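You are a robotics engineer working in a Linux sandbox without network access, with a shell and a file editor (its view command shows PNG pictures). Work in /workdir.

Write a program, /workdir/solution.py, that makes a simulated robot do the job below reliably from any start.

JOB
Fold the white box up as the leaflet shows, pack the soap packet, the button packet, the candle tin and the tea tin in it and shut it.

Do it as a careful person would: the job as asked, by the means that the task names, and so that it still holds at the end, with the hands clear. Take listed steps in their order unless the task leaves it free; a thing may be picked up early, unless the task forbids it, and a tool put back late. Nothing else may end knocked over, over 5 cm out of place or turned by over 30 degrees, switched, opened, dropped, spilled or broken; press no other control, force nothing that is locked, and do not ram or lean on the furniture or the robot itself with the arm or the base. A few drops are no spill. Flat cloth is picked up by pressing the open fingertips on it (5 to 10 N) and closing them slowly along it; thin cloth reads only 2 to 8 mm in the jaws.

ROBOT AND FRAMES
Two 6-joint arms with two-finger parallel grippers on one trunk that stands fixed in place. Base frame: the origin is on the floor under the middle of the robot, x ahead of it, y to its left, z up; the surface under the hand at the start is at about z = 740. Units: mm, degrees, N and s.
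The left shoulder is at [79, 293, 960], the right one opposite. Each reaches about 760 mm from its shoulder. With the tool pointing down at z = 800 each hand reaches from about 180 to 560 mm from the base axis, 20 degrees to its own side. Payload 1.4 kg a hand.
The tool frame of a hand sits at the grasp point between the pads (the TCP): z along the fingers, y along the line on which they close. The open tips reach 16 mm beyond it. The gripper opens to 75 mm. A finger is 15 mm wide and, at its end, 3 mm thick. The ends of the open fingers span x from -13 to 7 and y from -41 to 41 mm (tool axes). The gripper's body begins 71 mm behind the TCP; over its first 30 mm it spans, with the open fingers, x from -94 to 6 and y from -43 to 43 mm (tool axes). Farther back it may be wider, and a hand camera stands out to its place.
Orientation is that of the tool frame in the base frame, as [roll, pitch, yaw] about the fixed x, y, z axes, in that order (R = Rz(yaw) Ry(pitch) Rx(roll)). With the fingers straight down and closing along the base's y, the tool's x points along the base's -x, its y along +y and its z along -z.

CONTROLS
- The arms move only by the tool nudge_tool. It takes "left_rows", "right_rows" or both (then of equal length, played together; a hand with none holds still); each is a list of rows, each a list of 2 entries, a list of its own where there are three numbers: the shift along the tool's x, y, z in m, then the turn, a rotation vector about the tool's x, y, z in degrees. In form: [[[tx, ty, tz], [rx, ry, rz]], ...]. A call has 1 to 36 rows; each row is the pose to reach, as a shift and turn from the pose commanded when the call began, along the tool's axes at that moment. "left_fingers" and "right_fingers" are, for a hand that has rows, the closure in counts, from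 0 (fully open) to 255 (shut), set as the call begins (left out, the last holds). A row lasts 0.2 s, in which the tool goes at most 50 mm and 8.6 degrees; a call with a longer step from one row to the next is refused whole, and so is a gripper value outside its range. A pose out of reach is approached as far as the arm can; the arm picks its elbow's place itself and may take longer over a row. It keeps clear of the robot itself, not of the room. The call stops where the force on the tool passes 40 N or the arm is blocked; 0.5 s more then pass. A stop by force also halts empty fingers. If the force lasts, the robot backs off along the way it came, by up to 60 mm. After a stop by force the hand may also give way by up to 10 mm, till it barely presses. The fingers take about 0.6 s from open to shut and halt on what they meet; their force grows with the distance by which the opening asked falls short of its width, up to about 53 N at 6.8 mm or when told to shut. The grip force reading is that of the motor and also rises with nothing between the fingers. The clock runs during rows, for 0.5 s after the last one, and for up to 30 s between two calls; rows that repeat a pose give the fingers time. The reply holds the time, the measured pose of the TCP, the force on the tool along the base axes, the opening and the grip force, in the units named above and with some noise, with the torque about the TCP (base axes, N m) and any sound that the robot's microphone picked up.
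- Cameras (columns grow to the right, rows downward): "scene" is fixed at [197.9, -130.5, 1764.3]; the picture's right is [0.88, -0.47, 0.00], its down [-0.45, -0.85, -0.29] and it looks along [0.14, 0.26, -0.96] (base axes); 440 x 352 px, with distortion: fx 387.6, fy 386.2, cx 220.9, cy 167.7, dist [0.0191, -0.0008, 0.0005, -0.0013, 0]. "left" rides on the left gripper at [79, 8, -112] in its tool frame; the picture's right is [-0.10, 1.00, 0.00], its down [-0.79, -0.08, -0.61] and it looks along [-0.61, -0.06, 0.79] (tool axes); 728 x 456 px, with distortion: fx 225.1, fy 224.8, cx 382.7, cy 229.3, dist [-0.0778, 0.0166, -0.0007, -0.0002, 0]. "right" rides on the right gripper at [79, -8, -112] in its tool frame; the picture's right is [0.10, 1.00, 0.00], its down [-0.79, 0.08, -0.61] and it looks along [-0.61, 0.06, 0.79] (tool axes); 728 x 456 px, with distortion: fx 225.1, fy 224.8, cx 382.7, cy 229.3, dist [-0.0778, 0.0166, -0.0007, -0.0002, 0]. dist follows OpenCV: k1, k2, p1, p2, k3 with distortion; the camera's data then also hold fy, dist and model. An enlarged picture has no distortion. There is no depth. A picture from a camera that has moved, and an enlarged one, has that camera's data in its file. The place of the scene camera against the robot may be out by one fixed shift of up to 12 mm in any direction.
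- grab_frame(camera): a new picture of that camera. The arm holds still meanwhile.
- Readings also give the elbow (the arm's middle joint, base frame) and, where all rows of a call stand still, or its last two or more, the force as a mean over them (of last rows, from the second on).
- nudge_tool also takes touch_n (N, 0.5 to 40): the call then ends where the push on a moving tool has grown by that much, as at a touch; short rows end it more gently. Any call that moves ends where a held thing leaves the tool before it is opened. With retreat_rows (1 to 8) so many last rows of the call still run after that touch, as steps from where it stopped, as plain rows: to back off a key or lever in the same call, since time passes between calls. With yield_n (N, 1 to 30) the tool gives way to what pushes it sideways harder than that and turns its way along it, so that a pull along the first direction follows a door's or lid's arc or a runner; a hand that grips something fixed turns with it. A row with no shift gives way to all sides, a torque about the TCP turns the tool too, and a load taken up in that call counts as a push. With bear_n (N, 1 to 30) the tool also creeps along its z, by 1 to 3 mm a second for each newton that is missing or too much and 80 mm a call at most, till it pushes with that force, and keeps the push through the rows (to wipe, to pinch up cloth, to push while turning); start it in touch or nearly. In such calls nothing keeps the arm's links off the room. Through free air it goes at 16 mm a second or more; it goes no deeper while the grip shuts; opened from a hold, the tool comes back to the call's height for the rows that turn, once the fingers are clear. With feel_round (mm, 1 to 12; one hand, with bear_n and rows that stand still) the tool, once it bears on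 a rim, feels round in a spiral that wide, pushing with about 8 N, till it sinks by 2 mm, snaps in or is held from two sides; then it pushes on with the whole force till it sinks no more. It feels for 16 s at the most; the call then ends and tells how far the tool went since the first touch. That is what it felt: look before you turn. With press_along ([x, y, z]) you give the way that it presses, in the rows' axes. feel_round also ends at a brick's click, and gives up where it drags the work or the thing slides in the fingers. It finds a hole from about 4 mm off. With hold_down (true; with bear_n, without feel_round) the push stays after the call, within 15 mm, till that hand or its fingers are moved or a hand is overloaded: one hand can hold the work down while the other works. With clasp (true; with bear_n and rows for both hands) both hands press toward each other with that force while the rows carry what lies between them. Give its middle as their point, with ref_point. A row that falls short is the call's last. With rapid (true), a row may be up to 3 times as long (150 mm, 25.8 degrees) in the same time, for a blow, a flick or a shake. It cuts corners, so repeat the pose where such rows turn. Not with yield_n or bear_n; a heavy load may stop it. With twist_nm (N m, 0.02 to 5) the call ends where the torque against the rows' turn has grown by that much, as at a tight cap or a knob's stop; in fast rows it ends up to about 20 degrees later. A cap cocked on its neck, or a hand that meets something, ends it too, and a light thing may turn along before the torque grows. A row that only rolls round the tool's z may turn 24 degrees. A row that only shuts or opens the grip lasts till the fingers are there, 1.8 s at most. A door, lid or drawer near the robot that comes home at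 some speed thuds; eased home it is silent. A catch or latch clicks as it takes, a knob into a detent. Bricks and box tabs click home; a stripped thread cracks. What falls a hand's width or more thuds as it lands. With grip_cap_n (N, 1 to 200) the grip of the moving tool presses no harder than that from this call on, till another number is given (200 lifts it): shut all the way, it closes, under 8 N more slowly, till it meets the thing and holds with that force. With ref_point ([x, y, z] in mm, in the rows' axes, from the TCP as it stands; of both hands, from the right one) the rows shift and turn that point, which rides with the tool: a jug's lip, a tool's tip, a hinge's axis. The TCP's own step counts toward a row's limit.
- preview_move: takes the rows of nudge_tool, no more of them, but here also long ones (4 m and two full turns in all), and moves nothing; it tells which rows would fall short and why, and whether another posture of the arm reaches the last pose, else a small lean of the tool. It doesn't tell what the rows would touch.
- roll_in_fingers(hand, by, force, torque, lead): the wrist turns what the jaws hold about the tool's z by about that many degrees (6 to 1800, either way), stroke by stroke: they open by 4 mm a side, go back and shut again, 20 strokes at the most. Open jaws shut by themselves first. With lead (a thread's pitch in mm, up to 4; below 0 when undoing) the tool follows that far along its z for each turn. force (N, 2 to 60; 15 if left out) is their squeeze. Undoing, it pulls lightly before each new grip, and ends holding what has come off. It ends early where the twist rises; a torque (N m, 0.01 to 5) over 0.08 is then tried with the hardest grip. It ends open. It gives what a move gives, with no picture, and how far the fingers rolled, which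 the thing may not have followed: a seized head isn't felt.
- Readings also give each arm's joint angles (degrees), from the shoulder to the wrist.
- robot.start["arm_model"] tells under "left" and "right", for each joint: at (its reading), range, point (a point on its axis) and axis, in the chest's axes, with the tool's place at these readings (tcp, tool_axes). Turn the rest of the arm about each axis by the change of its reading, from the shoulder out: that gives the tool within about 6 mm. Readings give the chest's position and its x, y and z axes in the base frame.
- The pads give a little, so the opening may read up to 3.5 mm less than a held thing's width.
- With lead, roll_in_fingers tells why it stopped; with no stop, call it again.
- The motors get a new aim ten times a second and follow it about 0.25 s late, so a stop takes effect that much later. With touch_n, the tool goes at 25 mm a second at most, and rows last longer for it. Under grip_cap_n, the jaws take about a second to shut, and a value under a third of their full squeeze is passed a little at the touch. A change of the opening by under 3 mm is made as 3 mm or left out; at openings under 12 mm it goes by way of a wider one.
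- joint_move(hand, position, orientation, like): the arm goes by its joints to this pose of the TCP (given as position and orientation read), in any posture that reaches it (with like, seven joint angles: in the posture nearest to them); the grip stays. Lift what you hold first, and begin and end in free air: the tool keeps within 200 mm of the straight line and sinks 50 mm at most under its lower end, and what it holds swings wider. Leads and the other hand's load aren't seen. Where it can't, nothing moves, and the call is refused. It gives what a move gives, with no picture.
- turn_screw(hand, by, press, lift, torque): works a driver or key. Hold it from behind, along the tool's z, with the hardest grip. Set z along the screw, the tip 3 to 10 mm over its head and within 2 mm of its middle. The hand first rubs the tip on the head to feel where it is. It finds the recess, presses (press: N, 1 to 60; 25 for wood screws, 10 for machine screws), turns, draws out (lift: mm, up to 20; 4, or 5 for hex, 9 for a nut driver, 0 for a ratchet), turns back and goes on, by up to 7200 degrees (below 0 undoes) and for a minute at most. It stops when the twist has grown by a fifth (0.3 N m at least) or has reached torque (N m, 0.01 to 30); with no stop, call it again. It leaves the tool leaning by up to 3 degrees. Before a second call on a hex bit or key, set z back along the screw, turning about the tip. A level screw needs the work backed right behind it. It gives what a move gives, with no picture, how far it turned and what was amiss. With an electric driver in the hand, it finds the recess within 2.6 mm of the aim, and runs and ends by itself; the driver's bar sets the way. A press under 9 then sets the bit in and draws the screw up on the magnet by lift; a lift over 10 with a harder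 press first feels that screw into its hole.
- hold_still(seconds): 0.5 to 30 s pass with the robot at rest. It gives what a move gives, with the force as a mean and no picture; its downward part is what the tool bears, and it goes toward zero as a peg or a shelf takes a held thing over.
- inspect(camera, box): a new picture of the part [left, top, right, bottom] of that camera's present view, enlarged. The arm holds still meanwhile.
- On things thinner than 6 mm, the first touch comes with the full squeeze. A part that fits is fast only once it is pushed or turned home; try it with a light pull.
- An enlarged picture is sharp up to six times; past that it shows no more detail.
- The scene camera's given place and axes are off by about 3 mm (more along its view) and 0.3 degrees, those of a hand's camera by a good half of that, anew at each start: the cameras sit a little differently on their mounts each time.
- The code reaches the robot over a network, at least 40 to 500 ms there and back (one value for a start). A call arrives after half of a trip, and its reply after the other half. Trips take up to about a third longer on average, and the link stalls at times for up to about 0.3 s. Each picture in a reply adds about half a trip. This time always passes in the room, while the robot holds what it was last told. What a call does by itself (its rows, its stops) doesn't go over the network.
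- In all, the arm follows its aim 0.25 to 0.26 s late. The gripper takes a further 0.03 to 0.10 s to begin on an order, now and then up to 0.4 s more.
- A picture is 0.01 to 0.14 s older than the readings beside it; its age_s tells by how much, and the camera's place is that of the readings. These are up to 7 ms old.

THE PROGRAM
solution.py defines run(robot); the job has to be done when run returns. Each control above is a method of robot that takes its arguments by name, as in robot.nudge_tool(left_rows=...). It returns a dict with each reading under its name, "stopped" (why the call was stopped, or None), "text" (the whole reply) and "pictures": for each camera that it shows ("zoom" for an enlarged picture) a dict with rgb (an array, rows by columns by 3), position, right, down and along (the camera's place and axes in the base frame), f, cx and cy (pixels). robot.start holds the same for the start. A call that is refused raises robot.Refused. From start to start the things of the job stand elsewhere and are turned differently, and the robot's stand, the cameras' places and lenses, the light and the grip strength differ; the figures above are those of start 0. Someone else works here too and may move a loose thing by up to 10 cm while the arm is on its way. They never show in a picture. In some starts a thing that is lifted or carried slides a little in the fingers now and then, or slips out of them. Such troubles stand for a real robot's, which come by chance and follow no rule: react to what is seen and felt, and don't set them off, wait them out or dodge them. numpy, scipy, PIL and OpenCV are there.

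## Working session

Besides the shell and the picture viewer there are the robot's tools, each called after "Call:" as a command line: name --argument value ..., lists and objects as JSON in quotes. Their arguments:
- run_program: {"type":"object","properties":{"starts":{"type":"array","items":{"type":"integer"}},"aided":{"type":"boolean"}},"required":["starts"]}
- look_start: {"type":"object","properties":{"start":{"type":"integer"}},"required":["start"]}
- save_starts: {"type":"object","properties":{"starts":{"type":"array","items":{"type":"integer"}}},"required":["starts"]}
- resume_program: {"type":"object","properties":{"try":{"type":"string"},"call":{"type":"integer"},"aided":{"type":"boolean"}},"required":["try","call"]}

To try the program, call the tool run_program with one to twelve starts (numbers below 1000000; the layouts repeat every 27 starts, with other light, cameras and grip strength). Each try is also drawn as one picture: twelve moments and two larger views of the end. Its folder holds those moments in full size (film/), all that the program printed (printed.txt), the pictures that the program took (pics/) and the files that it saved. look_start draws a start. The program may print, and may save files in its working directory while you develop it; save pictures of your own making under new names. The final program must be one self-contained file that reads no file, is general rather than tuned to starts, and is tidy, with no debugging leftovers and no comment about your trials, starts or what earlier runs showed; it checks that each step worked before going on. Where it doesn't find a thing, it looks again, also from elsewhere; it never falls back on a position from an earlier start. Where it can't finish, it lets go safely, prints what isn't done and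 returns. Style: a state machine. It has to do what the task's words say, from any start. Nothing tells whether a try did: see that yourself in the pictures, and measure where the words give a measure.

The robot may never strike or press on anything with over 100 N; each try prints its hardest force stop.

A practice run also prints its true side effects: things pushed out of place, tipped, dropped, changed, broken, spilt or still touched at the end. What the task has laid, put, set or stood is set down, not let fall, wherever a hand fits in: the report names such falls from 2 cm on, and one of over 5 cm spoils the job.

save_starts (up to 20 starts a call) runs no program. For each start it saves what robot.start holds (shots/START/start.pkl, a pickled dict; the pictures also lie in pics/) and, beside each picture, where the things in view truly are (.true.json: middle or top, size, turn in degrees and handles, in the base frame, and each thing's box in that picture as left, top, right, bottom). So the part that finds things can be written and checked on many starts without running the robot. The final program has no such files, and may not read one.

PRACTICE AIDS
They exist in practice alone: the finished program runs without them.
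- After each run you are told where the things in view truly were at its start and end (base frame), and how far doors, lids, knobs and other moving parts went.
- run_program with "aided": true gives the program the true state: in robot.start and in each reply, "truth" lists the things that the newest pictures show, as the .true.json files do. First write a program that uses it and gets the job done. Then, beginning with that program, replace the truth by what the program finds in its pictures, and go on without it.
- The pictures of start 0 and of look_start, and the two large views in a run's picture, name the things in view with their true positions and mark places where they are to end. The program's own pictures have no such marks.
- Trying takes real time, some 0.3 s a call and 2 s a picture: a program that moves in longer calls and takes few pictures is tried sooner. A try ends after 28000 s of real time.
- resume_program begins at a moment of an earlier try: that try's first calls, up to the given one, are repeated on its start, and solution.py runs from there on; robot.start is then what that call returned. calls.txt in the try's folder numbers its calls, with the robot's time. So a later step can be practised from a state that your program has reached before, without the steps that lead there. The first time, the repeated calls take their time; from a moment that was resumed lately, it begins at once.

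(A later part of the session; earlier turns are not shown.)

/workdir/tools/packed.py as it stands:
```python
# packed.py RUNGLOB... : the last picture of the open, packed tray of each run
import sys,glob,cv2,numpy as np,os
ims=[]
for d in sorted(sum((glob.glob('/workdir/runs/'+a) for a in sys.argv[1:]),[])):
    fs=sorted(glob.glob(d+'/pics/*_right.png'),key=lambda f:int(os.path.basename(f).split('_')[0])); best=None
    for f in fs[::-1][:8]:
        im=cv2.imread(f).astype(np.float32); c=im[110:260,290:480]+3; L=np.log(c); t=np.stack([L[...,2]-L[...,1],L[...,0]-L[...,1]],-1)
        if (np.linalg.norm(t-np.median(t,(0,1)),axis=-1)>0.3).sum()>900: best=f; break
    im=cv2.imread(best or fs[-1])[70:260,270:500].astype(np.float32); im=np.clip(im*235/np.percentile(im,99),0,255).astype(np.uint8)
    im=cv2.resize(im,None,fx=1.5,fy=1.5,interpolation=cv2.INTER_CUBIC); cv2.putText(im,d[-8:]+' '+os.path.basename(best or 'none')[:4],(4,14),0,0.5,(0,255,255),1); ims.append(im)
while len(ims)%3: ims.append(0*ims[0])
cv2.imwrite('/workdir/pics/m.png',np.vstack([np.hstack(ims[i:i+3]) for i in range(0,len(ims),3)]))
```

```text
truly, at the start (base frame, mm): white box middle [382.0, 12.0, 741.0], turned -98.0 degrees; soap packet middle [343.0, 347.0, 749.0], turned 131.0 degrees; white box inside top [384.0, 12.0, 743.0], turned -98.0 degrees; button packet middle [319.0, -234.0, 749.0], turned -5.0 degrees; candle tin middle [355.0, 251.0, 750.0], turned -164.0 degrees; tea tin middle [476.0, -272.0, 750.0], turned -108.0 degrees; white box right front ear middle [272.0, -95.0, 741.0], turned to -0.0 degrees (shut 90.0, open 0.0); white box right side middle [366.0, -107.0, 741.0], turned to 0.0 degrees (shut 90.0, open 0.0); white box front wall middle [290.0, 24.0, 741.0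], turned to -0.0 degrees (shut 90.0, open 0.0); white box wall top middle [263.0, 28.0, 741.0], turned to -0.0 degrees (shut 90.0, open 0.0); white box inner wall middle [237.0, 31.0, 741.0], turned to -0.0 degrees (shut 90.0, open 0.0); white box right back ear middle [457.0, -119.0, 741.0], turned to 0.0 degrees (shut 90.0, open 0.0); white box back wall middle [474.0, 0.0, 741.0], turned to -0.0 degrees (shut 90.0, open 0.0); white box left front ear middle [304.0, 143.0, 741.0], turned to -0.0 degrees (shut 90.0, open 0.0); white box left side middle [398.0, 131.0, 741.0], turned to 0.0 degrees (shut 90.0, open 0.0); white box right lid wing middle [549.0, -121.0, 741.0], turned to 0.0 degrees (shut 90.0, open 0.0)
truly, at the end (base frame, mm): white box middle [318.0, -59.0, 741.0], turned -1.0 degrees; white box inside top [319.0, -57.0, 743.0], turned -1.0 degrees; white box wall top middle [317.0, -125.0, 788.0], turned to 91.4 degrees (shut 90.0, open 0.0); white box front wall middle [317.0, -128.0, 765.0], turned to 89.4 degrees (shut 90.0, open 0.0); white box inner wall middle [317.0, -121.0, 765.0], turned to 87.7 degrees (shut 90.0, open 0.0); white box lid flap middle [317.0, -117.0, 769.0], turned to 86.9 degrees (shut 90.0, open 0.0); white box left front ear middle [250.0, -124.0, 765.0], turned to 89.6 degrees (shut 90.0, open 0.0); white box lid middle [319.0, -52.0, 788.0], turned to 92.7 degrees (shut 90.0, open 0.0); white box left lid wing middle [227.0, -53.0, 771.0], turned to 91.1 degrees (shut 90.0, open 0.0); white box right side middle [415.0, -61.0, 765.0], turned to 89.5 degrees (shut 90.0, open 0.0); white box left side middle [222.0, -57.0, 765.0], turned to 89.3 degrees (shut 90.0, open 0.0); white box back wall middle [320.0, 11.0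, 765.0], turned to 87.3 degrees (shut 90.0, open 0.0); white box left back ear middle [249.0, 8.0, 765.0], turned to 89.4 degrees (shut 90.0, open 0.0); orange t-shirt middle [481.0, -531.0, 766.0], its own corners (two of the hem, then the upper outer ends) [[501.0, -531.0, 741.0], [445.0, -493.0, 741.0], [410.0, -469.0, 745.0], [572.0, -569.0, 741.0]], the middle of its top edge [432.0, -427.0, 741.0], 24% lying open
truly, parts that move: white box right front ear turns from 90 (shut) to 0 (open) degrees: -0 at the start, -2 to 144 on the way, 89.6 at the end; white box right side turns from 90 (shut) to 0 (open) degrees: 0 at the start, 0 to 135.3 on the way, 89.5 at the end; white box front wall turns from 90 (shut) to 0 (open) degrees: -0 at the start, -0 to 94.7 on the way, 89.4 at the end; white box wall top turns from 90 (shut) to 0 (open) degrees: -0 at the start, -0 to 98.3 on the way, 91.4 at the end; white box inner wall turns from 90 (shut) to 0 (open) degrees: -0 at the start, -0 to 109.7 on the way, 87.7 at the end; white box right back ear turns from 90 (shut) to 0 (open) degrees: 0 at the start, -2 to 160.2 on the way, 89.8 at the end; white box back wall turns from 90 (shut) to 0 (open) degrees: -0 at the start, -0.7 to 90.5 on the way, 87.3 at the end; white box left front ear turns from 90 (shut) to 0 (open) degrees: -0 at the start, -2.1 to 146.5 on the way, 89.6 at the end
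The box is folded, packed and shut.
```

```bash
cd /workdir && cmp solution.py old/final_082.py && cmp solution.py runs/083_start500/solution.py && echo same && python3 tools/packed.py '083_*' && python3 - <<'E'
import glob,cv2,numpy as np
ims=[]
for d in sorted(glob.glob('/workdir/runs/083_*')):
    im=cv2.imread(d+'/film.png')[400:600,995:1245].astype(np.float32)
    im=cv2.resize(np.clip(im*235/np.percentile(im,99),0,255).astype(np.uint8),None,fx=1.3,fy=1.3,interpolation=cv2.INTER_CUBIC)
    cv2.putText(im,d[-8:],(4,14),0,0.5,(0,255,255),1); ims.append(im)
cv2.imwrite('/workdir/pics/ends.png',np.vstack([np.hstack(ims[i:i+4]) for i in range(0,12,4)]))
E
```

```text
same
```

View /workdir/pics/m.png

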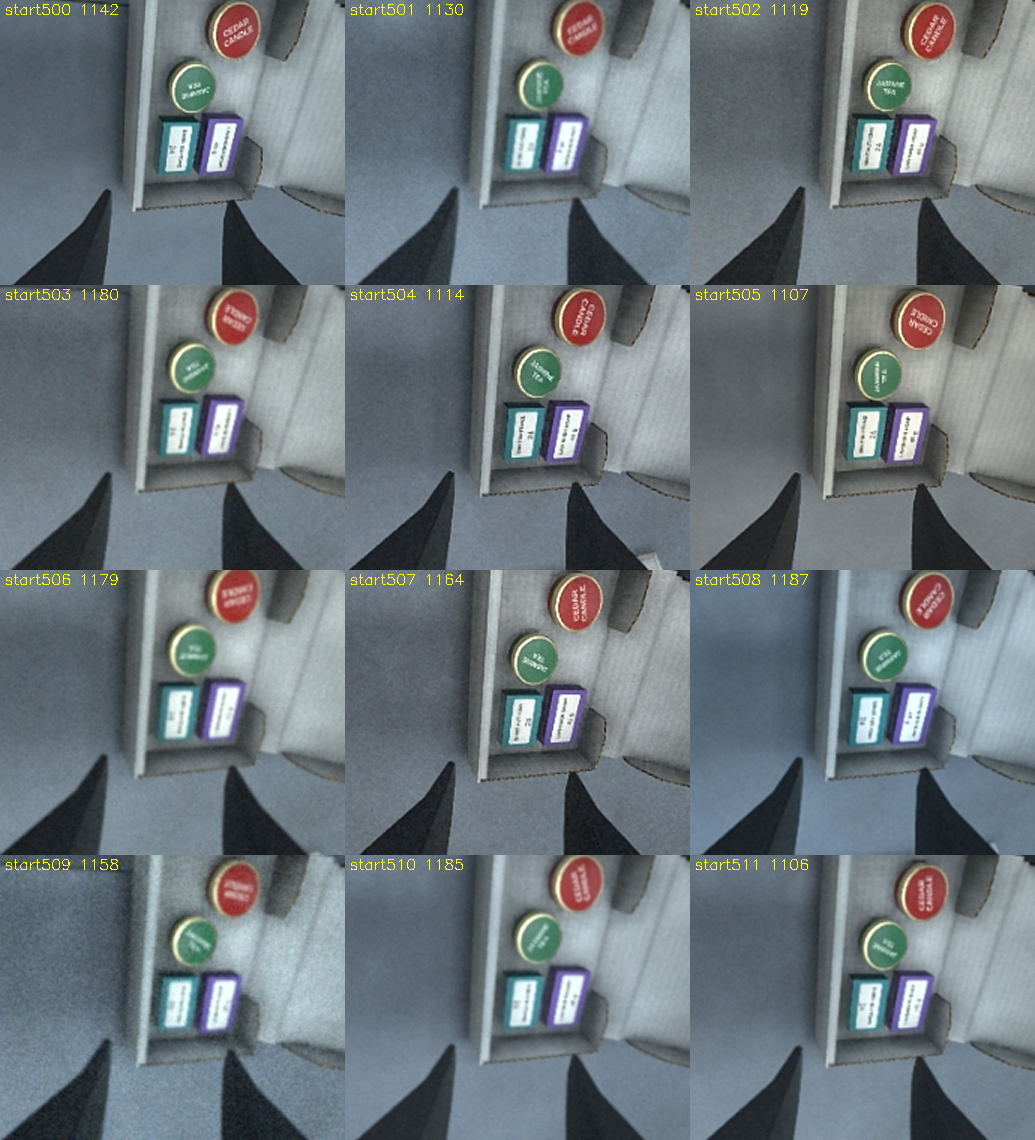

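View /workdir/pics/ends.png

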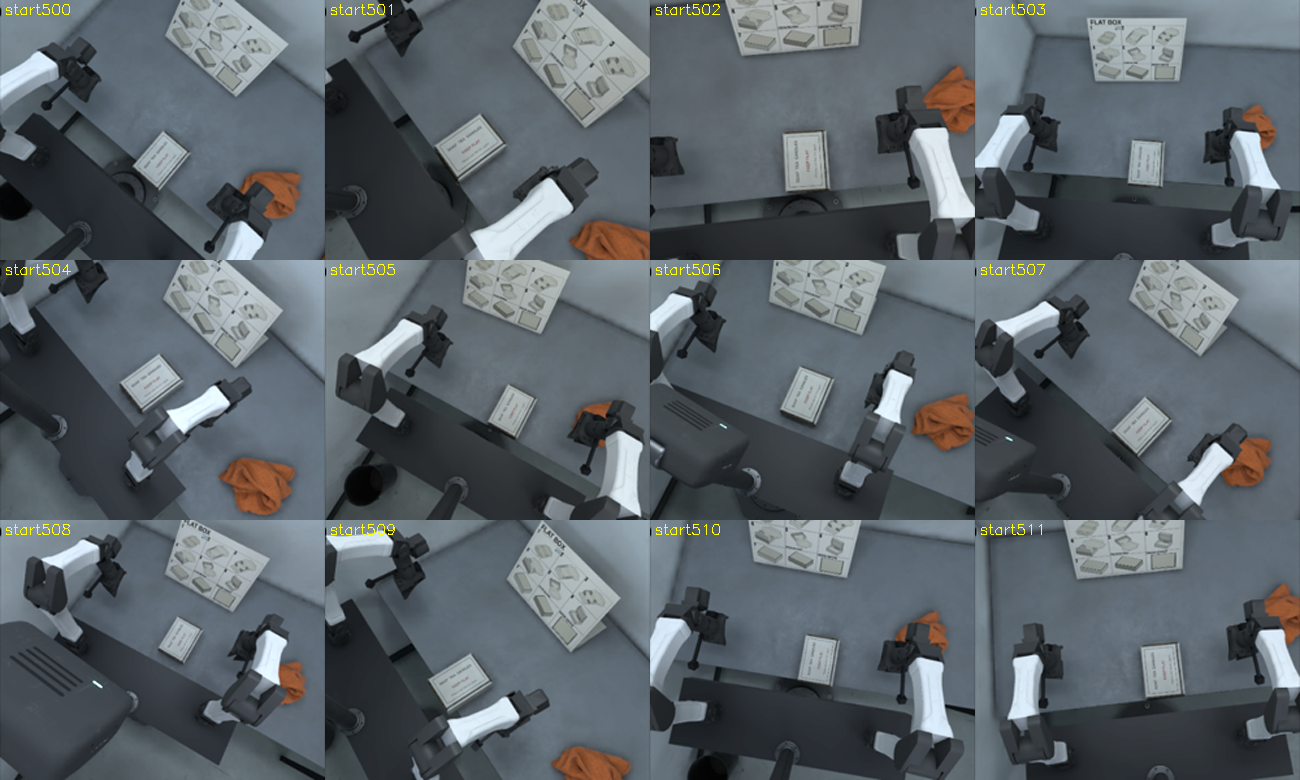

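Call:
run_program --starts '[512,513,514,515,516,517,518,519,520,521,524,525]'

```text
start 512: the program ran to its end; ended at 1267 s after 1165 calls; force stops 0; side effects: none; picture: runs/084_start512/film.png
truly, at the start (base frame, mm): white box middle [326.0, 10.0, 741.0], turned -80.0 degrees; soap packet middle [598.0, 195.0, 749.0], turned -70.0 degrees; white box inside top [328.0, 10.0, 743.0], turned -80.0 degrees; button packet middle [275.0, -295.0, 749.0], turned 79.0 degrees; candle tin middle [365.0, 243.0, 750.0], turned -125.0 degrees; tea tin middle [433.0, -218.0, 750.0], turned -41.0 degrees; white box left side middle [304.0, 128.0, 741.0], turned to 0.0 degrees (shut 90.0, open 0.0); white box right side middle [347.0, -108.0, 741.0], turned to 0.0 degrees (shut 90.0, open 0.0); white box left back ear middle [395.0, 145.0, 741.0], turned to 0.0 degrees (shut 90.0, open 0.0); white box left front ear middle [211.0, 111.0, 741.0], turned to -0.0 degrees (shut 90.0, open 0.0); white box right front ear middle [254.0, -125.0, 741.0], turned to -0.0 degrees (shut 90.0, open 0.0); white box back wall middle [417.0, 27.0, 741.0], turned to -0.0 degrees (shut 90.0, open 0.0); white box right back ear middle [438.0, -91.0, 741.0], turned to 0.0 degrees (shut 90.0, open 0.0); white box front wall middle [235.0, -7.0, 741.0], turned to -0.0 degrees (shut 90.0, open 0.0); white box wall top middle [208.0, -11.0, 741.0], turned to -0.0 degrees (shut 90.0, open 0.0); white box left lid wing middle [486.0, 151.0, 741.0], turned to 0.0 degrees (shut 90.0, open 0.0)
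truly, at the end (base frame, mm): white box middle [325.0, -67.0, 741.0], turned -1.0 degrees; white box inside top [325.0, -65.0, 743.0], turned -1.0 degrees; white box wall top middle [323.0, -133.0, 788.0], turned to 90.8 degrees (shut 90.0, open 0.0); white box front wall middle [323.0, -136.0, 765.0], turned to 89.4 degrees (shut 90.0, open 0.0); white box inner wall middle [323.0, -129.0, 765.0], turned to 88.3 degrees (shut 90.0, open 0.0); white box lid flap middle [323.0, -125.0, 769.0], turned to 86.9 degrees (shut 90.0, open 0.0); white box left front ear middle [256.0, -131.0, 765.0], turned to 89.6 degrees (shut 90.0, open 0.0); white box lid middle [325.0, -60.0, 789.0], turned to 92.6 degrees (shut 90.0, open 0.0); white box left lid wing middle [233.0, -61.0, 771.0], turned to 90.5 degrees (shut 90.0, open 0.0); white box right side middle [421.0, -69.0, 765.0], turned to 89.9 degrees (shut 90.0, open 0.0); white box left side middle [228.0, -65.0, 765.0], turned to 89.3 degrees (shut 90.0, open 0.0); orange t-shirt middle [431.0, -531.0, 766.0], its own corners (two of the hem, then the upper outer ends) [[451.0, -531.0, 741.0], [395.0, -493.0, 741.0], [360.0, -469.0, 745.0], [522.0, -569.0, 741.0]], the middle of its top edge [382.0, -427.0, 741.0], 24% lying open; white box back wall middle [326.0, 3.0, 765.0], turned to 87.3 degrees (shut 90.0, open 0.0); white box left back ear middle [256.0, 1.0, 765.0], turned to 89.4 degrees (shut 90.0, open 0.0)
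truly, parts that move: white box left side turns from 90 (shut) to 0 (open) degrees: 0 at the start, 0 to 134.6 on the way, 89.3 at the end; white box right side turns from 90 (shut) to 0 (open) degrees: 0 at the start, 0 to 135 on the way, 89.9 at the end; white box left back ear turns from 90 (shut) to 0 (open) degrees: 0 at the start, -0.8 to 160 on the way, 89.4 at the end; white box left front ear turns from 90 (shut) to 0 (open) degrees: -0 at the start, -0.9 to 145.2 on the way, 89.6 at the end; white box right front ear turns from 90 (shut) to 0 (open) degrees: -0 at the start, -1.4 to 146.2 on the way, 89.6 at the end; white box back wall turns from 90 (shut) to 0 (open) degrees: -0 at the start, -0.7 to 90.6 on the way, 87.3 at the end; white box right back ear turns from 90 (shut) to 0 (open) degrees: 0 at the start, -1.4 to 160.4 on the way, 89.4 at the end; white box front wall turns from 90 (shut) to 0 (open) degrees: -0 at the start, -0 to 95.2 on the way, 89.4 at the end
The box is folded, packed and shut.

start 513: the program ran to its end; ended at 1134 s after 1171 calls; force stops 0; side effects: none; picture: runs/084_start513/film.png
truly, at the start (base frame, mm): white box middle [374.0, 25.0, 741.0], turned -63.0 degrees; soap packet middle [230.0, 236.0, 749.0], turned 63.0 degrees; white box inside top [375.0, 26.0, 743.0], turned -63.0 degrees; button packet middle [376.0, -193.0, 749.0], turned 106.0 degrees; candle tin middle [347.0, 270.0, 750.0], turned 125.0 degrees; tea tin middle [483.0, -263.0, 750.0], turned -11.0 degrees; white box left side middle [319.0, 132.0, 741.0], turned to 0.0 degrees (shut 90.0, open 0.0); white box left front ear middle [235.0, 89.0, 741.0], turned to -0.0 degrees (shut 90.0, open 0.0); white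 box left back ear middle [402.0, 174.0, 741.0], turned to 0.0 degrees (shut 90.0, open 0.0); white box front wall middle [291.0, -17.0, 741.0], turned to -0.0 degrees (shut 90.0, open 0.0); white box back wall middle [456.0, 67.0, 741.0], turned to -0.0 degrees (shut 90.0, open 0.0); white box wall top middle [267.0, -29.0, 741.0], turned to -0.0 degrees (shut 90.0, open 0.0); white box inner wall middle [243.0, -41.0, 741.0], turned to -0.0 degrees (shut 90.0, open 0.0); white box left lid wing middle [487.0, 206.0, 741.0], turned to 0.0 degrees (shut 90.0, open 0.0); orange t-shirt middle [432.0, -531.0, 766.0], its own corners (two of the hem, then the upper outer ends) [[451.0, -531.0, 741.0], [395.0, -492.0, 741.0], [360.0, -469.0, 745.0], [522.0, -569.0, 741.0]], the middle of its top edge [382.0, -427.0, 741.0], 24% lying open; white box lid middle [534.0, 106.0, 741.0], turned to -0.0 degrees (shut 90.0, open 0.0)
truly, at the end (base frame, mm): white box inside top [328.0, -59.0, 743.0], turned -1.0 degrees; white box wall top middle [326.0, -126.0, 788.0], turned to 90.8 degrees (shut 90.0, open 0.0); white box front wall middle [326.0, -130.0, 765.0], turned to 89.4 degrees (shut 90.0, open 0.0); white box inner wall middle [326.0, -122.0, 765.0], turned to 88.4 degrees (shut 90.0, open 0.0); white box lid flap middle [327.0, -118.0, 768.0], turned to 86.5 degrees (shut 90.0, open 0.0); white box left front ear middle [259.0, -125.0, 765.0], turned to 89.6 degrees (shut 90.0, open 0.0); white box lid middle [328.0, -53.0, 788.0], turned to 93.0 degrees (shut 90.0, open 0.0); white box right lid wing middle [418.0, -57.0, 770.0], turned to 94.0 degrees (shut 90.0, open 0.0); white box right side middle [424.0, -62.0, 765.0], turned to 89.6 degrees (shut 90.0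, open 0.0); white box left lid wing middle [236.0, -54.0, 770.0], turned to 91.0 degrees (shut 90.0, open 0.0); white box left side middle [231.0, -59.0, 765.0], turned to 89.3 degrees (shut 90.0, open 0.0); orange t-shirt middle [432.0, -531.0, 766.0], its own corners (two of the hem, then the upper outer ends) [[451.0, -531.0, 741.0], [395.0, -492.0, 741.0], [360.0, -469.0, 745.0], [522.0, -569.0, 741.0]], the middle of its top edge [382.0, -427.0, 741.0], 24% lying open; white box back wall middle [329.0, 10.0, 765.0], turned to 87.3 degrees (shut 90.0, open 0.0); white box left back ear middle [258.0, 7.0, 765.0], turned to 89.4 degrees (shut 90.0, open 0.0)
truly, parts that move: white box left side turns from 90 (shut) to 0 (open) degrees: 0 at the start, 0 to 134.8 on the way, 89.3 at the end; white box left front ear turns from 90 (shut) to 0 (open) degrees: -0 at the start, -1.1 to 148.2 on the way, 89.6 at the end; white box left back ear turns from 90 (shut) to 0 (open) degrees: 0 at the start, -1.1 to 159.6 on the way, 89.4 at the end; white box front wall turns from 90 (shut) to 0 (open) degrees: -0 at the start, -0 to 95.8 on the way, 89.4 at the end; white box back wall turns from 90 (shut) to 0 (open) degrees: -0 at the start, -0.7 to 90.6 on the way, 87.3 at the end; white box wall top turns from 90 (shut) to 0 (open) degrees: -0 at the start, -0 to 97.4 on the way, 90.8 at the end; white box inner wall turns from 90 (shut) to 0 (open) degrees: -0 at the start, -0 to 109.7 on the way, 88.4 at the end; white box left lid wing turns from 90 (shut) to 0 (open) degrees: 0 at the start, 0 to 154.7 on the way, 91 at the end
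Trouble while trying to fold the sides up: the soap packet is no longer under the hand
The box is folded, packed and shut.

start 514: the program ran to its end; ended at 1393 s after 1246 calls; force stops 1, the hardest at 40 N; side effects: none; picture: runs/084_start514/film.png
truly, at the start (base frame, mm): white box middle [459.0, -25.0, 741.0], turned 140.0 degrees; soap packet middle [450.0, 264.0, 749.0], turned -66.0 degrees; white box inside top [458.0, -26.0, 743.0], turned 140.0 degrees; button packet middle [474.0, -300.0, 749.0], turned -106.0 degrees; candle tin middle [302.0, 283.0, 750.0], turned 88.0 degrees; tea tin middle [233.0, -318.0, 750.0], turned -123.0 degrees; white box lid middle [344.0, -163.0, 741.0], turned to -0.0 degrees (shut 90.0, open 0.0); white box lid flap middle [290.0, -227.0, 741.0], turned to 0.0 degrees (shut 90.0, open 0.0); white box right side middle [367.0, 52.0, 741.0], turned to 0.0 degrees (shut 90.0, open 0.0); white box left lid wing middle [426.0, -236.0, 741.0], turned to 0.0 degrees (shut 90.0, open 0.0); white box right front ear middle [428.0, 125.0, 741.0], turned to -0.0 degrees (shut 90.0, open 0.0); white box back wall middle [400.0, -96.0, 741.0], turned to -0.0 degrees (shut 90.0, open 0.0); white box right back ear middle [308.0, -19.0, 741.0], turned to 0.0 degrees (shut 90.0, open 0.0); white box right lid wing middle [258.0, -95.0, 741.0], turned to 0.0 degrees (shut 90.0, open 0.0); white box left back ear middle [492.0, -173.0, 741.0], turned to 0.0 degrees (shut 90.0, open 0.0); white box front wall middle [519.0, 46.0, 741.0], turned to -0.0 degrees (shut 90.0, open 0.0)
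truly, at the end (base frame, mm): white box middle [327.0, -63.0, 741.0], turned -1.0 degrees; white box inside top [327.0, -61.0, 743.0], turned -1.0 degrees; white box wall top middle [325.0, -129.0, 788.0], turned to 90.8 degrees (shut 90.0, open 0.0); white box front wall middle [325.0, -132.0, 765.0], turned to 89.4 degrees (shut 90.0, open 0.0); white box inner wall middle [325.0, -125.0, 765.0], turned to 88.3 degrees (shut 90.0, open 0.0); white box lid flap middle [325.0, -121.0, 769.0], turned to 86.9 degrees (shut 90.0, open 0.0); white box left front ear middle [258.0, -127.0, 765.0], turned to 89.6 degrees (shut 90.0, open 0.0); white box lid middle [327.0, -56.0, 789.0], turned to 92.6 degrees (shut 90.0, open 0.0); white box left lid wing middle [236.0, -57.0, 771.0], turned to 94.1 degrees (shut 90.0, open 0.0); white box right side middle [424.0, -65.0, 765.0], turned to 89.3 degrees (shut 90.0, open 0.0); white box left side middle [230.0, -61.0, 765.0], turned to 89.3 degrees (shut 90.0, open 0.0); white box back wall middle [328.0, 7.0, 765.0], turned to 87.3 degrees (shut 90.0, open 0.0); white box left back ear middle [258.0, 5.0, 765.0], turned to 89.4 degrees (shut 90.0, open 0.0); orange t-shirt middle [431.0, -581.0, 766.0], its own corners (two of the hem, then the upper outer ends) [[451.0, -581.0, 741.0], [395.0, -543.0, 741.0], [360.0, -519.0, 745.0], [522.0, -619.0, 741.0]], the middle of its top edge [382.0, -477.0, 741.0], 24% lying open
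truly, parts that move: white box lid turns from 90 (shut) to 0 (open) degrees: -0 at the start, -1.1 to 92.6 on the way, 92.6 at the end; white box lid flap turns from 90 (shut) to 0 (open) degrees: 0 at the start, 0 to 103.7 on the way, 86.9 at the end; white box right side turns from 90 (shut) to 0 (open) degrees: 0 at the start, 0 to 135 on the way, 89.3 at the end; white box left lid wing turns from 90 (shut) to 0 (open) degrees: 0 at the start, 0 to 159.4 on the way, 94.1 at the end; white box right front ear turns from 90 (shut) to 0 (open) degrees: -0 at the start, -1.4 to 143.7 on the way, 89.6 at the end; white box back wall turns from 90 (shut) to 0 (open) degrees: -0 at the start, -0.7 to 90.5 on the way, 87.3 at the end; white box right back ear turns from 90 (shut) to 0 (open) degrees: 0 at the start, -1.4 to 159.3 on the way, 89.4 at the end; white box right lid wing turns from 90 (shut) to 0 (open) degrees: 0 at the start, 0 to 158 on the way, 93.2 at the end
Trouble while trying to fold the front wall and roll the inner wall in: stopped in row 6 (right hand): the force on the tool passed its limit at 40 N (the readings are from after the stop); the commanded pose is now the measured one
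The box is folded, packed and shut.

start 515: the program ran to its end; ended at 1466 s after 1243 calls; force stops 0; side effects: none; picture: runs/084_start515/film.png
truly, at the start (base frame, mm): white box middle [314.0, 90.0, 741.0], turned -78.0 degrees; soap packet middle [271.0, 307.0, 749.0], turned 179.0 degrees; white box inside top [315.0, 90.0, 743.0], turned -78.0 degrees; button packet middle [337.0, -285.0, 749.0], turned -77.0 degrees; candle tin middle [464.0, 344.0, 750.0], turned 150.0 degrees; tea tin middle [338.0, -122.0, 750.0], turned 165.0 degrees; white box right front ear middle [246.0, -48.0, 741.0], turned to -0.0 degrees (shut 90.0, open 0.0); white box right side middle [339.0, -28.0, 741.0], turned to 0.0 degrees (shut 90.0, open 0.0); white box front wall middle [223.0, 70.0, 741.0], turned to -0.0 degrees (shut 90.0, open 0.0); white box wall top middle [197.0, 64.0, 741.0], turned to -0.0 degrees (shut 90.0, open 0.0); white box inner wall middle [171.0, 59.0, 741.0], turned to -0.0 degrees (shut 90.0, open 0.0); white box right back ear middle [429.0, -8.0, 741.0], turned to 0.0 degrees (shut 90.0, open 0.0); white box left side middle [288.0, 207.0, 741.0], turned to 0.0 degrees (shut 90.0, open 0.0); white box left front ear middle [195.0, 187.0, 741.0], turned to -0.0 degrees (shut 90.0, open 0.0); white box left back ear middle [378.0, 226.0, 741.0], turned to 0.0 degrees (shut 90.0, open 0.0); white box back wall middle [404.0, 109.0, 741.0], turned to -0.0 degrees (shut 90.0, open 0.0)
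truly, at the end (base frame, mm): white box middle [328.0, -55.0, 741.0], turned -1.0 degrees; white box inside top [328.0, -53.0, 743.0], turned -1.0 degrees; white box wall top middle [327.0, -121.0, 789.0], turned to 90.3 degrees (shut 90.0, open 0.0); white box front wall middle [327.0, -125.0, 765.0], turned to 89.4 degrees (shut 90.0, open 0.0); white box inner wall middle [327.0, -117.0, 765.0], turned to 88.8 degrees (shut 90.0, open 0.0); white box lid flap middle [327.0, -113.0, 769.0], turned to 86.8 degrees (shut 90.0, open 0.0); white box left front ear middle [259.0, -120.0, 765.0], turned to 89.6 degrees (shut 90.0, open 0.0); white box lid middle [328.0, -48.0, 788.0], turned to 92.7 degrees (shut 90.0, open 0.0); orange t-shirt middle [432.0, -481.0, 766.0], its own corners (two of the hem, then the upper outer ends) [[451.0, -481.0, 741.0], [395.0, -442.0, 741.0], [360.0, -419.0, 745.0], [522.0, -519.0, 741.0]], the middle of its top edge [382.0, -377.0, 741.0], 24% lying open; white box right side middle [425.0, -57.0, 765.0], turned to 89.6 degrees (shut 90.0, open 0.0); white box left lid wing middle [237.0, -49.0, 771.0], turned to 92.6 degrees (shut 90.0, open 0.0); white box left side middle [231.0, -53.0, 765.0], turned to 89.2 degrees (shut 90.0, open 0.0); white box back wall middle [329.0, 15.0, 765.0], turned to 87.3 degrees (shut 90.0, open 0.0); white box left back ear middle [259.0, 12.0, 765.0], turned to 89.4 degrees (shut 90.0, open 0.0)
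truly, parts that move: white box right front ear turns from 90 (shut) to 0 (open) degrees: -0 at the start, -0.7 to 148.2 on the way, 89.6 at the end; white box right side turns from 90 (shut) to 0 (open) degrees: 0 at the start, 0 to 134.5 on the way, 89.6 at the end; white box front wall turns from 90 (shut) to 0 (open) degrees: -0 at the start, -0 to 99.4 on the way, 89.4 at the end; white box wall top turns from 90 (shut) to 0 (open) degrees: -0 at the start, -0 to 97.4 on the way, 90.3 at the end; white box inner wall turns from 90 (shut) to 0 (open) degrees: -0 at the start, -0 to 114 on the way, 88.8 at the end; white box right back ear turns from 90 (shut) to 0 (open) degrees: 0 at the start, -0.6 to 161.4 on the way, 89.4 at the end; white box left side turns from 90 (shut) to 0 (open) degrees: 0 at the start, 0 to 135.3 on the way, 89.2 at the end; white box left front ear turns from 90 (shut) to 0 (open) degrees: -0 at the start, -1.9 to 144.6 on the way, 89.6 at the end
Trouble while trying to pack the things: the button packet is no longer under the hand
The box is folded, packed and shut.

start 516: the program ran to its end; ended at 1079 s after 1137 calls; force stops 0; side effects: none; picture: runs/084_start516/film.png
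truly, at the start (base frame, mm): white box middle [405.0, -31.0, 741.0], turned -71.0 degrees; soap packet middle [383.0, 262.0, 749.0], turned -10.0 degrees; white box inside top [406.0, -30.0, 743.0], turned -71.0 degrees; button packet middle [306.0, -269.0, 749.0], turned -108.0 degrees; candle tin middle [476.0, 281.0, 750.0], turned 125.0 degrees; tea tin middle [456.0, -268.0, 750.0], turned 164.0 degrees; white box right front ear middle [355.0, -175.0, 741.0], turned to -0.0 degrees (shut 90.0, open 0.0); white box left back ear middle [452.0, 113.0, 741.0], turned to 0.0 degrees (shut 90.0, open 0.0); white box right side middle [445.0, -144.0, 741.0], turned to 0.0 degrees (shut 90.0, open 0.0); white box left side middle [365.0, 83.0, 741.0], turned to 0.0 degrees (shut 90.0, open 0.0); white box wall top middle [292.0, -70.0, 741.0], turned to -0.0 degrees (shut 90.0, open 0.0); white box front wall middle [317.0, -61.0, 741.0], turned to -0.0 degrees (shut 90.0, open 0.0); white box inner wall middle [267.0, -79.0, 741.0], turned to -0.0 degrees (shut 90.0, open 0.0); white box left lid wing middle [541.0, 133.0, 741.0], turned to 0.0 degrees (shut 90.0, open 0.0); white box left front ear middle [275.0, 51.0, 741.0], turned to -0.0 degrees (shut 90.0, open 0.0); white box right back ear middle [531.0, -113.0, 741.0], turned to 0.0 degrees (shut 90.0, open 0.0)
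truly, at the end (base frame, mm): white box middle [320.0, -60.0, 741.0], turned -1.0 degrees; white box inside top [320.0, -58.0, 743.0], turned -1.0 degrees; white box wall top middle [319.0, -126.0, 788.0], turned to 90.7 degrees (shut 90.0, open 0.0); white box front wall middle [319.0, -129.0, 765.0], turned to 89.4 degrees (shut 90.0, open 0.0); white box inner wall middle [319.0, -122.0, 765.0], turned to 88.4 degrees (shut 90.0, open 0.0); white box lid flap middle [319.0, -118.0, 769.0], turned to 86.9 degrees (shut 90.0, open 0.0); white box left front ear middle [251.0, -125.0, 765.0], turned to 89.6 degrees (shut 90.0, open 0.0); white box lid middle [320.0, -53.0, 789.0], turned to 92.6 degrees (shut 90.0, open 0.0); white box right side middle [417.0, -62.0, 765.0], turned to 89.4 degrees (shut 90.0, open 0.0); white box left lid wing middle [229.0, -54.0, 771.0], turned to 92.4 degrees (shut 90.0, open 0.0); white box left side middle [223.0, -58.0, 765.0], turned to 89.2 degrees (shut 90.0, open 0.0); white box back wall middle [321.0, 10.0, 765.0], turned to 87.3 degrees (shut 90.0, open 0.0); white box left back ear middle [251.0, 7.0, 765.0], turned to 89.4 degrees (shut 90.0, open 0.0); orange t-shirt middle [481.0, -581.0, 766.0], its own corners (two of the hem, then the upper outer ends) [[501.0, -581.0, 741.0], [445.0, -543.0, 741.0], [410.0, -519.0, 745.0], [572.0, -619.0, 741.0]], the middle of its top edge [432.0, -477.0, 741.0], 24% lying open
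truly, parts that move: white box right front ear turns from 90 (shut) to 0 (open) degrees: -0 at the start, -1.4 to 143.6 on the way, 89.6 at the end; white box left back ear turns from 90 (shut) to 0 (open) degrees: 0 at the start, -2.3 to 158.9 on the way, 89.4 at the end; white box right side turns from 90 (shut) to 0 (open) degrees: 0 at the start, 0 to 135 on the way, 89.4 at the end; white box left side turns from 90 (shut) to 0 (open) degrees: 0 at the start, 0 to 135.5 on the way, 89.2 at the end; white box wall top turns from 90 (shut) to 0 (open) degrees: -0 at the start, -0 to 97.6 on the way, 90.7 at the end; white box front wall turns from 90 (shut) to 0 (open) degrees: -0 at the start, -0 to 95 on the way, 89.4 at the end; white box inner wall turns from 90 (shut) to 0 (open) degrees: -0 at the start, -0 to 108 on the way, 88.4 at the end; white box left lid wing turns from 90 (shut) to 0 (open) degrees: 0 at the start, 0 to 157.5 on the way, 92.4 at the end
Trouble while trying to fold the sides up: the button packet has moved
The box is folded, packed and shut.

start 517: the program ran to its end; ended at 1339 s after 1166 calls; force stops 0; side effects: none; picture: runs/084_start517/film.png
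truly, at the start (base frame, mm): white box middle [333.0, 57.0, 741.0], turned -105.0 degrees; soap packet middle [459.0, 326.0, 749.0], turned -109.0 degrees; white box inside top [335.0, 56.0, 743.0], turned -105.0 degrees; button packet middle [454.0, -188.0, 749.0], turned 85.0 degrees; candle tin middle [373.0, 277.0, 750.0], turned -14.0 degrees; tea tin middle [278.0, -173.0, 750.0], turned 154.0 degrees; white box left side middle [364.0, 173.0, 741.0], turned to 0.0 degrees (shut 90.0, open 0.0); white box left front ear middle [272.0, 197.0, 741.0], turned to -0.0 degrees (shut 90.0, open 0.0); white box left back ear middle [453.0, 149.0, 741.0], turned to 0.0 degrees (shut 90.0, open 0.0); white box front wall middle [243.0, 81.0, 741.0], turned to -0.0 degrees (shut 90.0, open 0.0); white box wall top middle [217.0, 88.0, 741.0], turned to -0.0 degrees (shut 90.0, open 0.0); white box inner wall middle [192.0, 94.0, 741.0], turned to -0.0 degrees (shut 90.0, open 0.0); white box back wall middle [423.0, 33.0, 741.0], turned to -0.0 degrees (shut 90.0, open 0.0); orange t-shirt middle [431.0, -481.0, 766.0], its own corners (two of the hem, then the upper outer ends) [[451.0, -481.0, 741.0], [395.0, -443.0, 741.0], [360.0, -419.0, 745.0], [522.0, -519.0, 741.0]], the middle of its top edge [382.0, -377.0, 741.0], 24% lying open; white box left lid wing middle [538.0, 115.0, 741.0], turned to 0.0 degrees (shut 90.0, open 0.0); white box lid middle [507.0, 10.0, 741.0], turned to -0.0 degrees (shut 90.0, open 0.0)
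truly, at the end (base frame, mm): white box inside top [321.0, -64.0, 743.0], turned -1.0 degrees; white box wall top middle [320.0, -132.0, 788.0], turned to 91.1 degrees (shut 90.0, open 0.0); white box front wall middle [320.0, -135.0, 765.0], turned to 89.4 degrees (shut 90.0, open 0.0); white box inner wall middle [320.0, -128.0, 765.0], turned to 88.1 degrees (shut 90.0, open 0.0); white box lid flap middle [320.0, -123.0, 769.0], turned to 86.8 degrees (shut 90.0, open 0.0); white box left front ear middle [252.0, -130.0, 765.0], turned to 89.6 degrees (shut 90.0, open 0.0); orange t-shirt middle [431.0, -481.0, 766.0], its own corners (two of the hem, then the upper outer ends) [[451.0, -481.0, 741.0], [395.0, -443.0, 741.0], [360.0, -419.0, 745.0], [522.0, -519.0, 741.0]], the middle of its top edge [382.0, -377.0, 741.0], 24% lying open; white box lid middle [321.0, -58.0, 788.0], turned to 92.7 degrees (shut 90.0, open 0.0); white box left lid wing middle [230.0, -60.0, 771.0], turned to 93.9 degrees (shut 90.0, open 0.0); white box left side middle [224.0, -64.0, 765.0], turned to 89.3 degrees (shut 90.0, open 0.0); white box right side middle [417.0, -67.0, 765.0], turned to 89.8 degrees (shut 90.0, open 0.0); white box back wall middle [322.0, 5.0, 765.0], turned to 87.3 degrees (shut 90.0, open 0.0); white box left back ear middle [251.0, 1.0, 765.0], turned to 89.4 degrees (shut 90.0, open 0.0)
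truly, parts that move: white box left side turns from 90 (shut) to 0 (open) degrees: 0 at the start, 0 to 134.9 on the way, 89.3 at the end; white box left front ear turns from 90 (shut) to 0 (open) degrees: -0 at the start, -1.4 to 143.8 on the way, 89.6 at the end; white box left back ear turns from 90 (shut) to 0 (open) degrees: 0 at the start, -1.3 to 158.2 on the way, 89.4 at the end; white box front wall turns from 90 (shut) to 0 (open) degrees: -0 at the start, -0 to 96.7 on the way, 89.4 at the end; white box wall top turns from 90 (shut) to 0 (open) degrees: -0 at the start, -0 to 97.2 on the way, 91.1 at the end; white box inner wall turns from 90 (shut) to 0 (open) degrees: -0 at the start, -0 to 109.7 on the way, 88.1 at the end; white box back wall turns from 90 (shut) to 0 (open) degrees: -0 at the start, -0.7 to 90.6 on the way, 87.3 at the end; white box left lid wing turns from 90 (shut) to 0 (open) degrees: 0 at the start, 0 to 158.9 on the way, 93.9 at the end
The box is folded, packed and shut.

start 518: the program ran to its end; ended at 1180 s after 1176 calls; force stops 0; side effects: none; picture: runs/084_start518/film.png
truly, at the start (base frame, mm): white box middle [295.0, 41.0, 741.0], turned -114.0 degrees; soap packet middle [247.0, 273.0, 749.0], turned 107.0 degrees; white box inside top [296.0, 41.0, 743.0], turned -114.0 degrees; button packet middle [423.0, -248.0, 749.0], turned -139.0 degrees; candle tin middle [342.0, 274.0, 750.0], turned -120.0 degrees; tea tin middle [255.0, -196.0, 750.0], turned -161.0 degrees; white box right side middle [245.0, -68.0, 741.0], turned to 0.0 degrees (shut 90.0, open 0.0); white box right back ear middle [329.0, -106.0, 741.0], turned to 0.0 degrees (shut 90.0, open 0.0); white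 box right front ear middle [159.0, -29.0, 741.0], turned to -0.0 degrees (shut 90.0, open 0.0); white box back wall middle [379.0, 3.0, 741.0], turned to -0.0 degrees (shut 90.0, open 0.0); white box left side middle [345.0, 151.0, 741.0], turned to 0.0 degrees (shut 90.0, open 0.0); white box left front ear middle [258.0, 190.0, 741.0], turned to -0.0 degrees (shut 90.0, open 0.0); white box front wall middle [210.0, 80.0, 741.0], turned to -0.0 degrees (shut 90.0, open 0.0); white box right lid wing middle [416.0, -134.0, 741.0], turned to 0.0 degrees (shut 90.0, open 0.0); white box wall top middle [186.0, 91.0, 741.0], turned to -0.0 degrees (shut 90.0, open 0.0); white box lid middle [459.0, -33.0, 741.0], turned to -0.0 degrees (shut 90.0, open 0.0)
truly, at the end (base frame, mm): white box inside top [327.0, -61.0, 743.0], turned -1.0 degrees; white box wall top middle [326.0, -129.0, 788.0], turned to 91.1 degrees (shut 90.0, open 0.0); white box front wall middle [326.0, -132.0, 765.0], turned to 89.4 degrees (shut 90.0, open 0.0); white box inner wall middle [326.0, -125.0, 765.0], turned to 88.1 degrees (shut 90.0, open 0.0); white box lid flap middle [326.0, -121.0, 768.0], turned to 86.4 degrees (shut 90.0, open 0.0); white box left front ear middle [258.0, -128.0, 765.0], turned to 89.6 degrees (shut 90.0, open 0.0); orange t-shirt middle [381.0, -481.0, 766.0], its own corners (two of the hem, then the upper outer ends) [[401.0, -481.0, 741.0], [345.0, -443.0, 741.0], [310.0, -419.0, 745.0], [472.0, -519.0, 741.0]], the middle of its top edge [332.0, -377.0, 741.0], 24% lying open; white box lid middle [327.0, -56.0, 788.0], turned to 93.2 degrees (shut 90.0, open 0.0); white box left lid wing middle [235.0, -57.0, 770.0], turned to 90.4 degrees (shut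 90.0, open 0.0); white box right side middle [424.0, -64.0, 765.0], turned to 89.5 degrees (shut 90.0, open 0.0); white box left side middle [230.0, -61.0, 765.0], turned to 89.3 degrees (shut 90.0, open 0.0); white box back wall middle [328.0, 7.0, 765.0], turned to 87.3 degrees (shut 90.0, open 0.0); white box left back ear middle [258.0, 4.0, 765.0], turned to 89.4 degrees (shut 90.0, open 0.0)
truly, parts that move: white box right side turns from 90 (shut) to 0 (open) degrees: 0 at the start, 0 to 137.6 on the way, 89.5 at the end; white box right back ear turns from 90 (shut) to 0 (open) degrees: 0 at the start, -6.4 to 161.4 on the way, 89.4 at the end; white box right front ear turns from 90 (shut) to 0 (open) degrees: -0 at the start, -6.4 to 144.2 on the way, 89.6 at the end; white box back wall turns from 90 (shut) to 0 (open) degrees: -0 at the start, -0.7 to 90.5 on the way, 87.3 at the end; white box left side turns from 90 (shut) to 0 (open) degrees: 0 at the start, 0 to 135.1 on the way, 89.3 at the end; white box left front ear turns from 90 (shut) to 0 (open) degrees: -0 at the start, -1.6 to 147.5 on the way, 89.6 at the end; white box front wall turns from 90 (shut) to 0 (open) degrees: -0 at the start, -0 to 95.6 on the way, 89.4 at the end; white box right lid wing turns from 90 (shut) to 0 (open) degrees: 0 at the start, 0 to 158.3 on the way, 93.2 at the end
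The box is folded, packed and shut.

start 519: the program ran to its end; ended at 1638 s after 1229 calls; force stops 0; side effects: none; picture: runs/084_start519/film.png
truly, at the start (base frame, mm): white box middle [385.0, 74.0, 741.0], turned -113.0 degrees; soap packet middle [387.0, 349.0, 749.0], turned -26.0 degrees; white box inside top [387.0, 73.0, 743.0], turned -113.0 degrees; button packet middle [339.0, -122.0, 749.0], turned -52.0 degrees; candle tin middle [476.0, 296.0, 750.0], turned 173.0 degrees; tea tin middle [439.0, -197.0, 750.0], turned -168.0 degrees; white box left front ear middle [345.0, 222.0, 741.0], turned to -0.0 degrees (shut 90.0, open 0.0); white box right side middle [338.0, -36.0, 741.0], turned to 0.0 degrees (shut 90.0, open 0.0); white box right back ear middle [423.0, -72.0, 741.0], turned to 0.0 degrees (shut 90.0, open 0.0); white box left side middle [432.0, 185.0, 741.0], turned to 0.0 degrees (shut 90.0, open 0.0); white box right front ear middle [251.0, 1.0, 741.0], turned to -0.0 degrees (shut 90.0, open 0.0); white box front wall middle [300.0, 111.0, 741.0], turned to -0.0 degrees (shut 90.0, open 0.0); white box wall top middle [275.0, 121.0, 741.0], turned to -0.0 degrees (shut 90.0, open 0.0); white box inner wall middle [251.0, 131.0, 741.0], turned to -0.0 degrees (shut 90.0, open 0.0); white box right lid wing middle [511.0, -99.0, 741.0], turned to 0.0 degrees (shut 90.0, open 0.0); white box left back ear middle [517.0, 148.0, 741.0], turned to 0.0 degrees (shut 90.0, open 0.0)
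truly, at the end (base frame, mm): white box middle [331.0, -61.0, 741.0], turned -2.0 degrees; white box inside top [331.0, -59.0, 743.0], turned -2.0 degrees; white box wall top middle [329.0, -127.0, 788.0], turned to 91.3 degrees (shut 90.0, open 0.0); white box front wall middle [329.0, -130.0, 765.0], turned to 89.4 degrees (shut 90.0, open 0.0); white box inner wall middle [329.0, -123.0, 765.0], turned to 87.9 degrees (shut 90.0, open 0.0); white box lid flap middle [329.0, -118.0, 769.0], turned to 86.9 degrees (shut 90.0, open 0.0); white box left front ear middle [261.0, -125.0, 765.0], turned to 89.6 degrees (shut 90.0, open 0.0); white box lid middle [331.0, -53.0, 788.0], turned to 92.7 degrees (shut 90.0, open 0.0); orange t-shirt middle [481.0, -481.0, 766.0], its own corners (two of the hem, then the upper outer ends) [[501.0, -481.0, 741.0], [445.0, -443.0, 741.0], [410.0, -419.0, 745.0], [572.0, -519.0, 741.0]], the middle of its top edge [432.0, -377.0, 741.0], 24% lying open; white box right lid wing middle [423.0, -59.0, 771.0], turned to 90.9 degrees (shut 90.0, open 0.0); white box right side middle [427.0, -63.0, 765.0], turned to 89.9 degrees (shut 90.0, open 0.0); white box left lid wing middle [240.0, -54.0, 771.0], turned to 92.3 degrees (shut 90.0, open 0.0); white box left side middle [234.0, -58.0, 765.0], turned to 89.3 degrees (shut 90.0, open 0.0); white box back wall middle [333.0, 10.0, 765.0], turned to 87.3 degrees (shut 90.0, open 0.0); white box left back ear middle [262.0, 7.0, 765.0], turned to 89.4 degrees (shut 90.0, open 0.0)
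truly, parts that move: white box left front ear turns from 90 (shut) to 0 (open) degrees: -0 at the start, -1.3 to 143.2 on the way, 89.6 at the end; white box right side turns from 90 (shut) to 0 (open) degrees: 0 at the start, 0 to 134.6 on the way, 89.9 at the end; white box right back ear turns from 90 (shut) to 0 (open) degrees: 0 at the start, -0.9 to 163.3 on the way, 89.4 at the end; white box left side turns from 90 (shut) to 0 (open) degrees: 0 at the start, 0 to 134.9 on the way, 89.3 at the end; white box right front ear turns from 90 (shut) to 0 (open) degrees: -0 at the start, -0.9 to 146.1 on the way, 89.6 at the end; white box front wall turns from 90 (shut) to 0 (open) degrees: -0 at the start, -0 to 94.6 on the way, 89.4 at the end; white box wall top turns from 90 (shut) to 0 (open) degrees: -0 at the start, -0 to 97.9 on the way, 91.3 at the end; white box inner wall turns from 90 (shut) to 0 (open) degrees: -0 at the start, -0 to 109.7 on the way, 87.9 at the end
Trouble while trying to pack the things: the button packet is no longer under the hand
The box is folded, packed and shut.

start 520: the program ran to its end; ended at 1386 s after 1234 calls; force stops 0; side effects: none; picture: runs/084_start520/film.png
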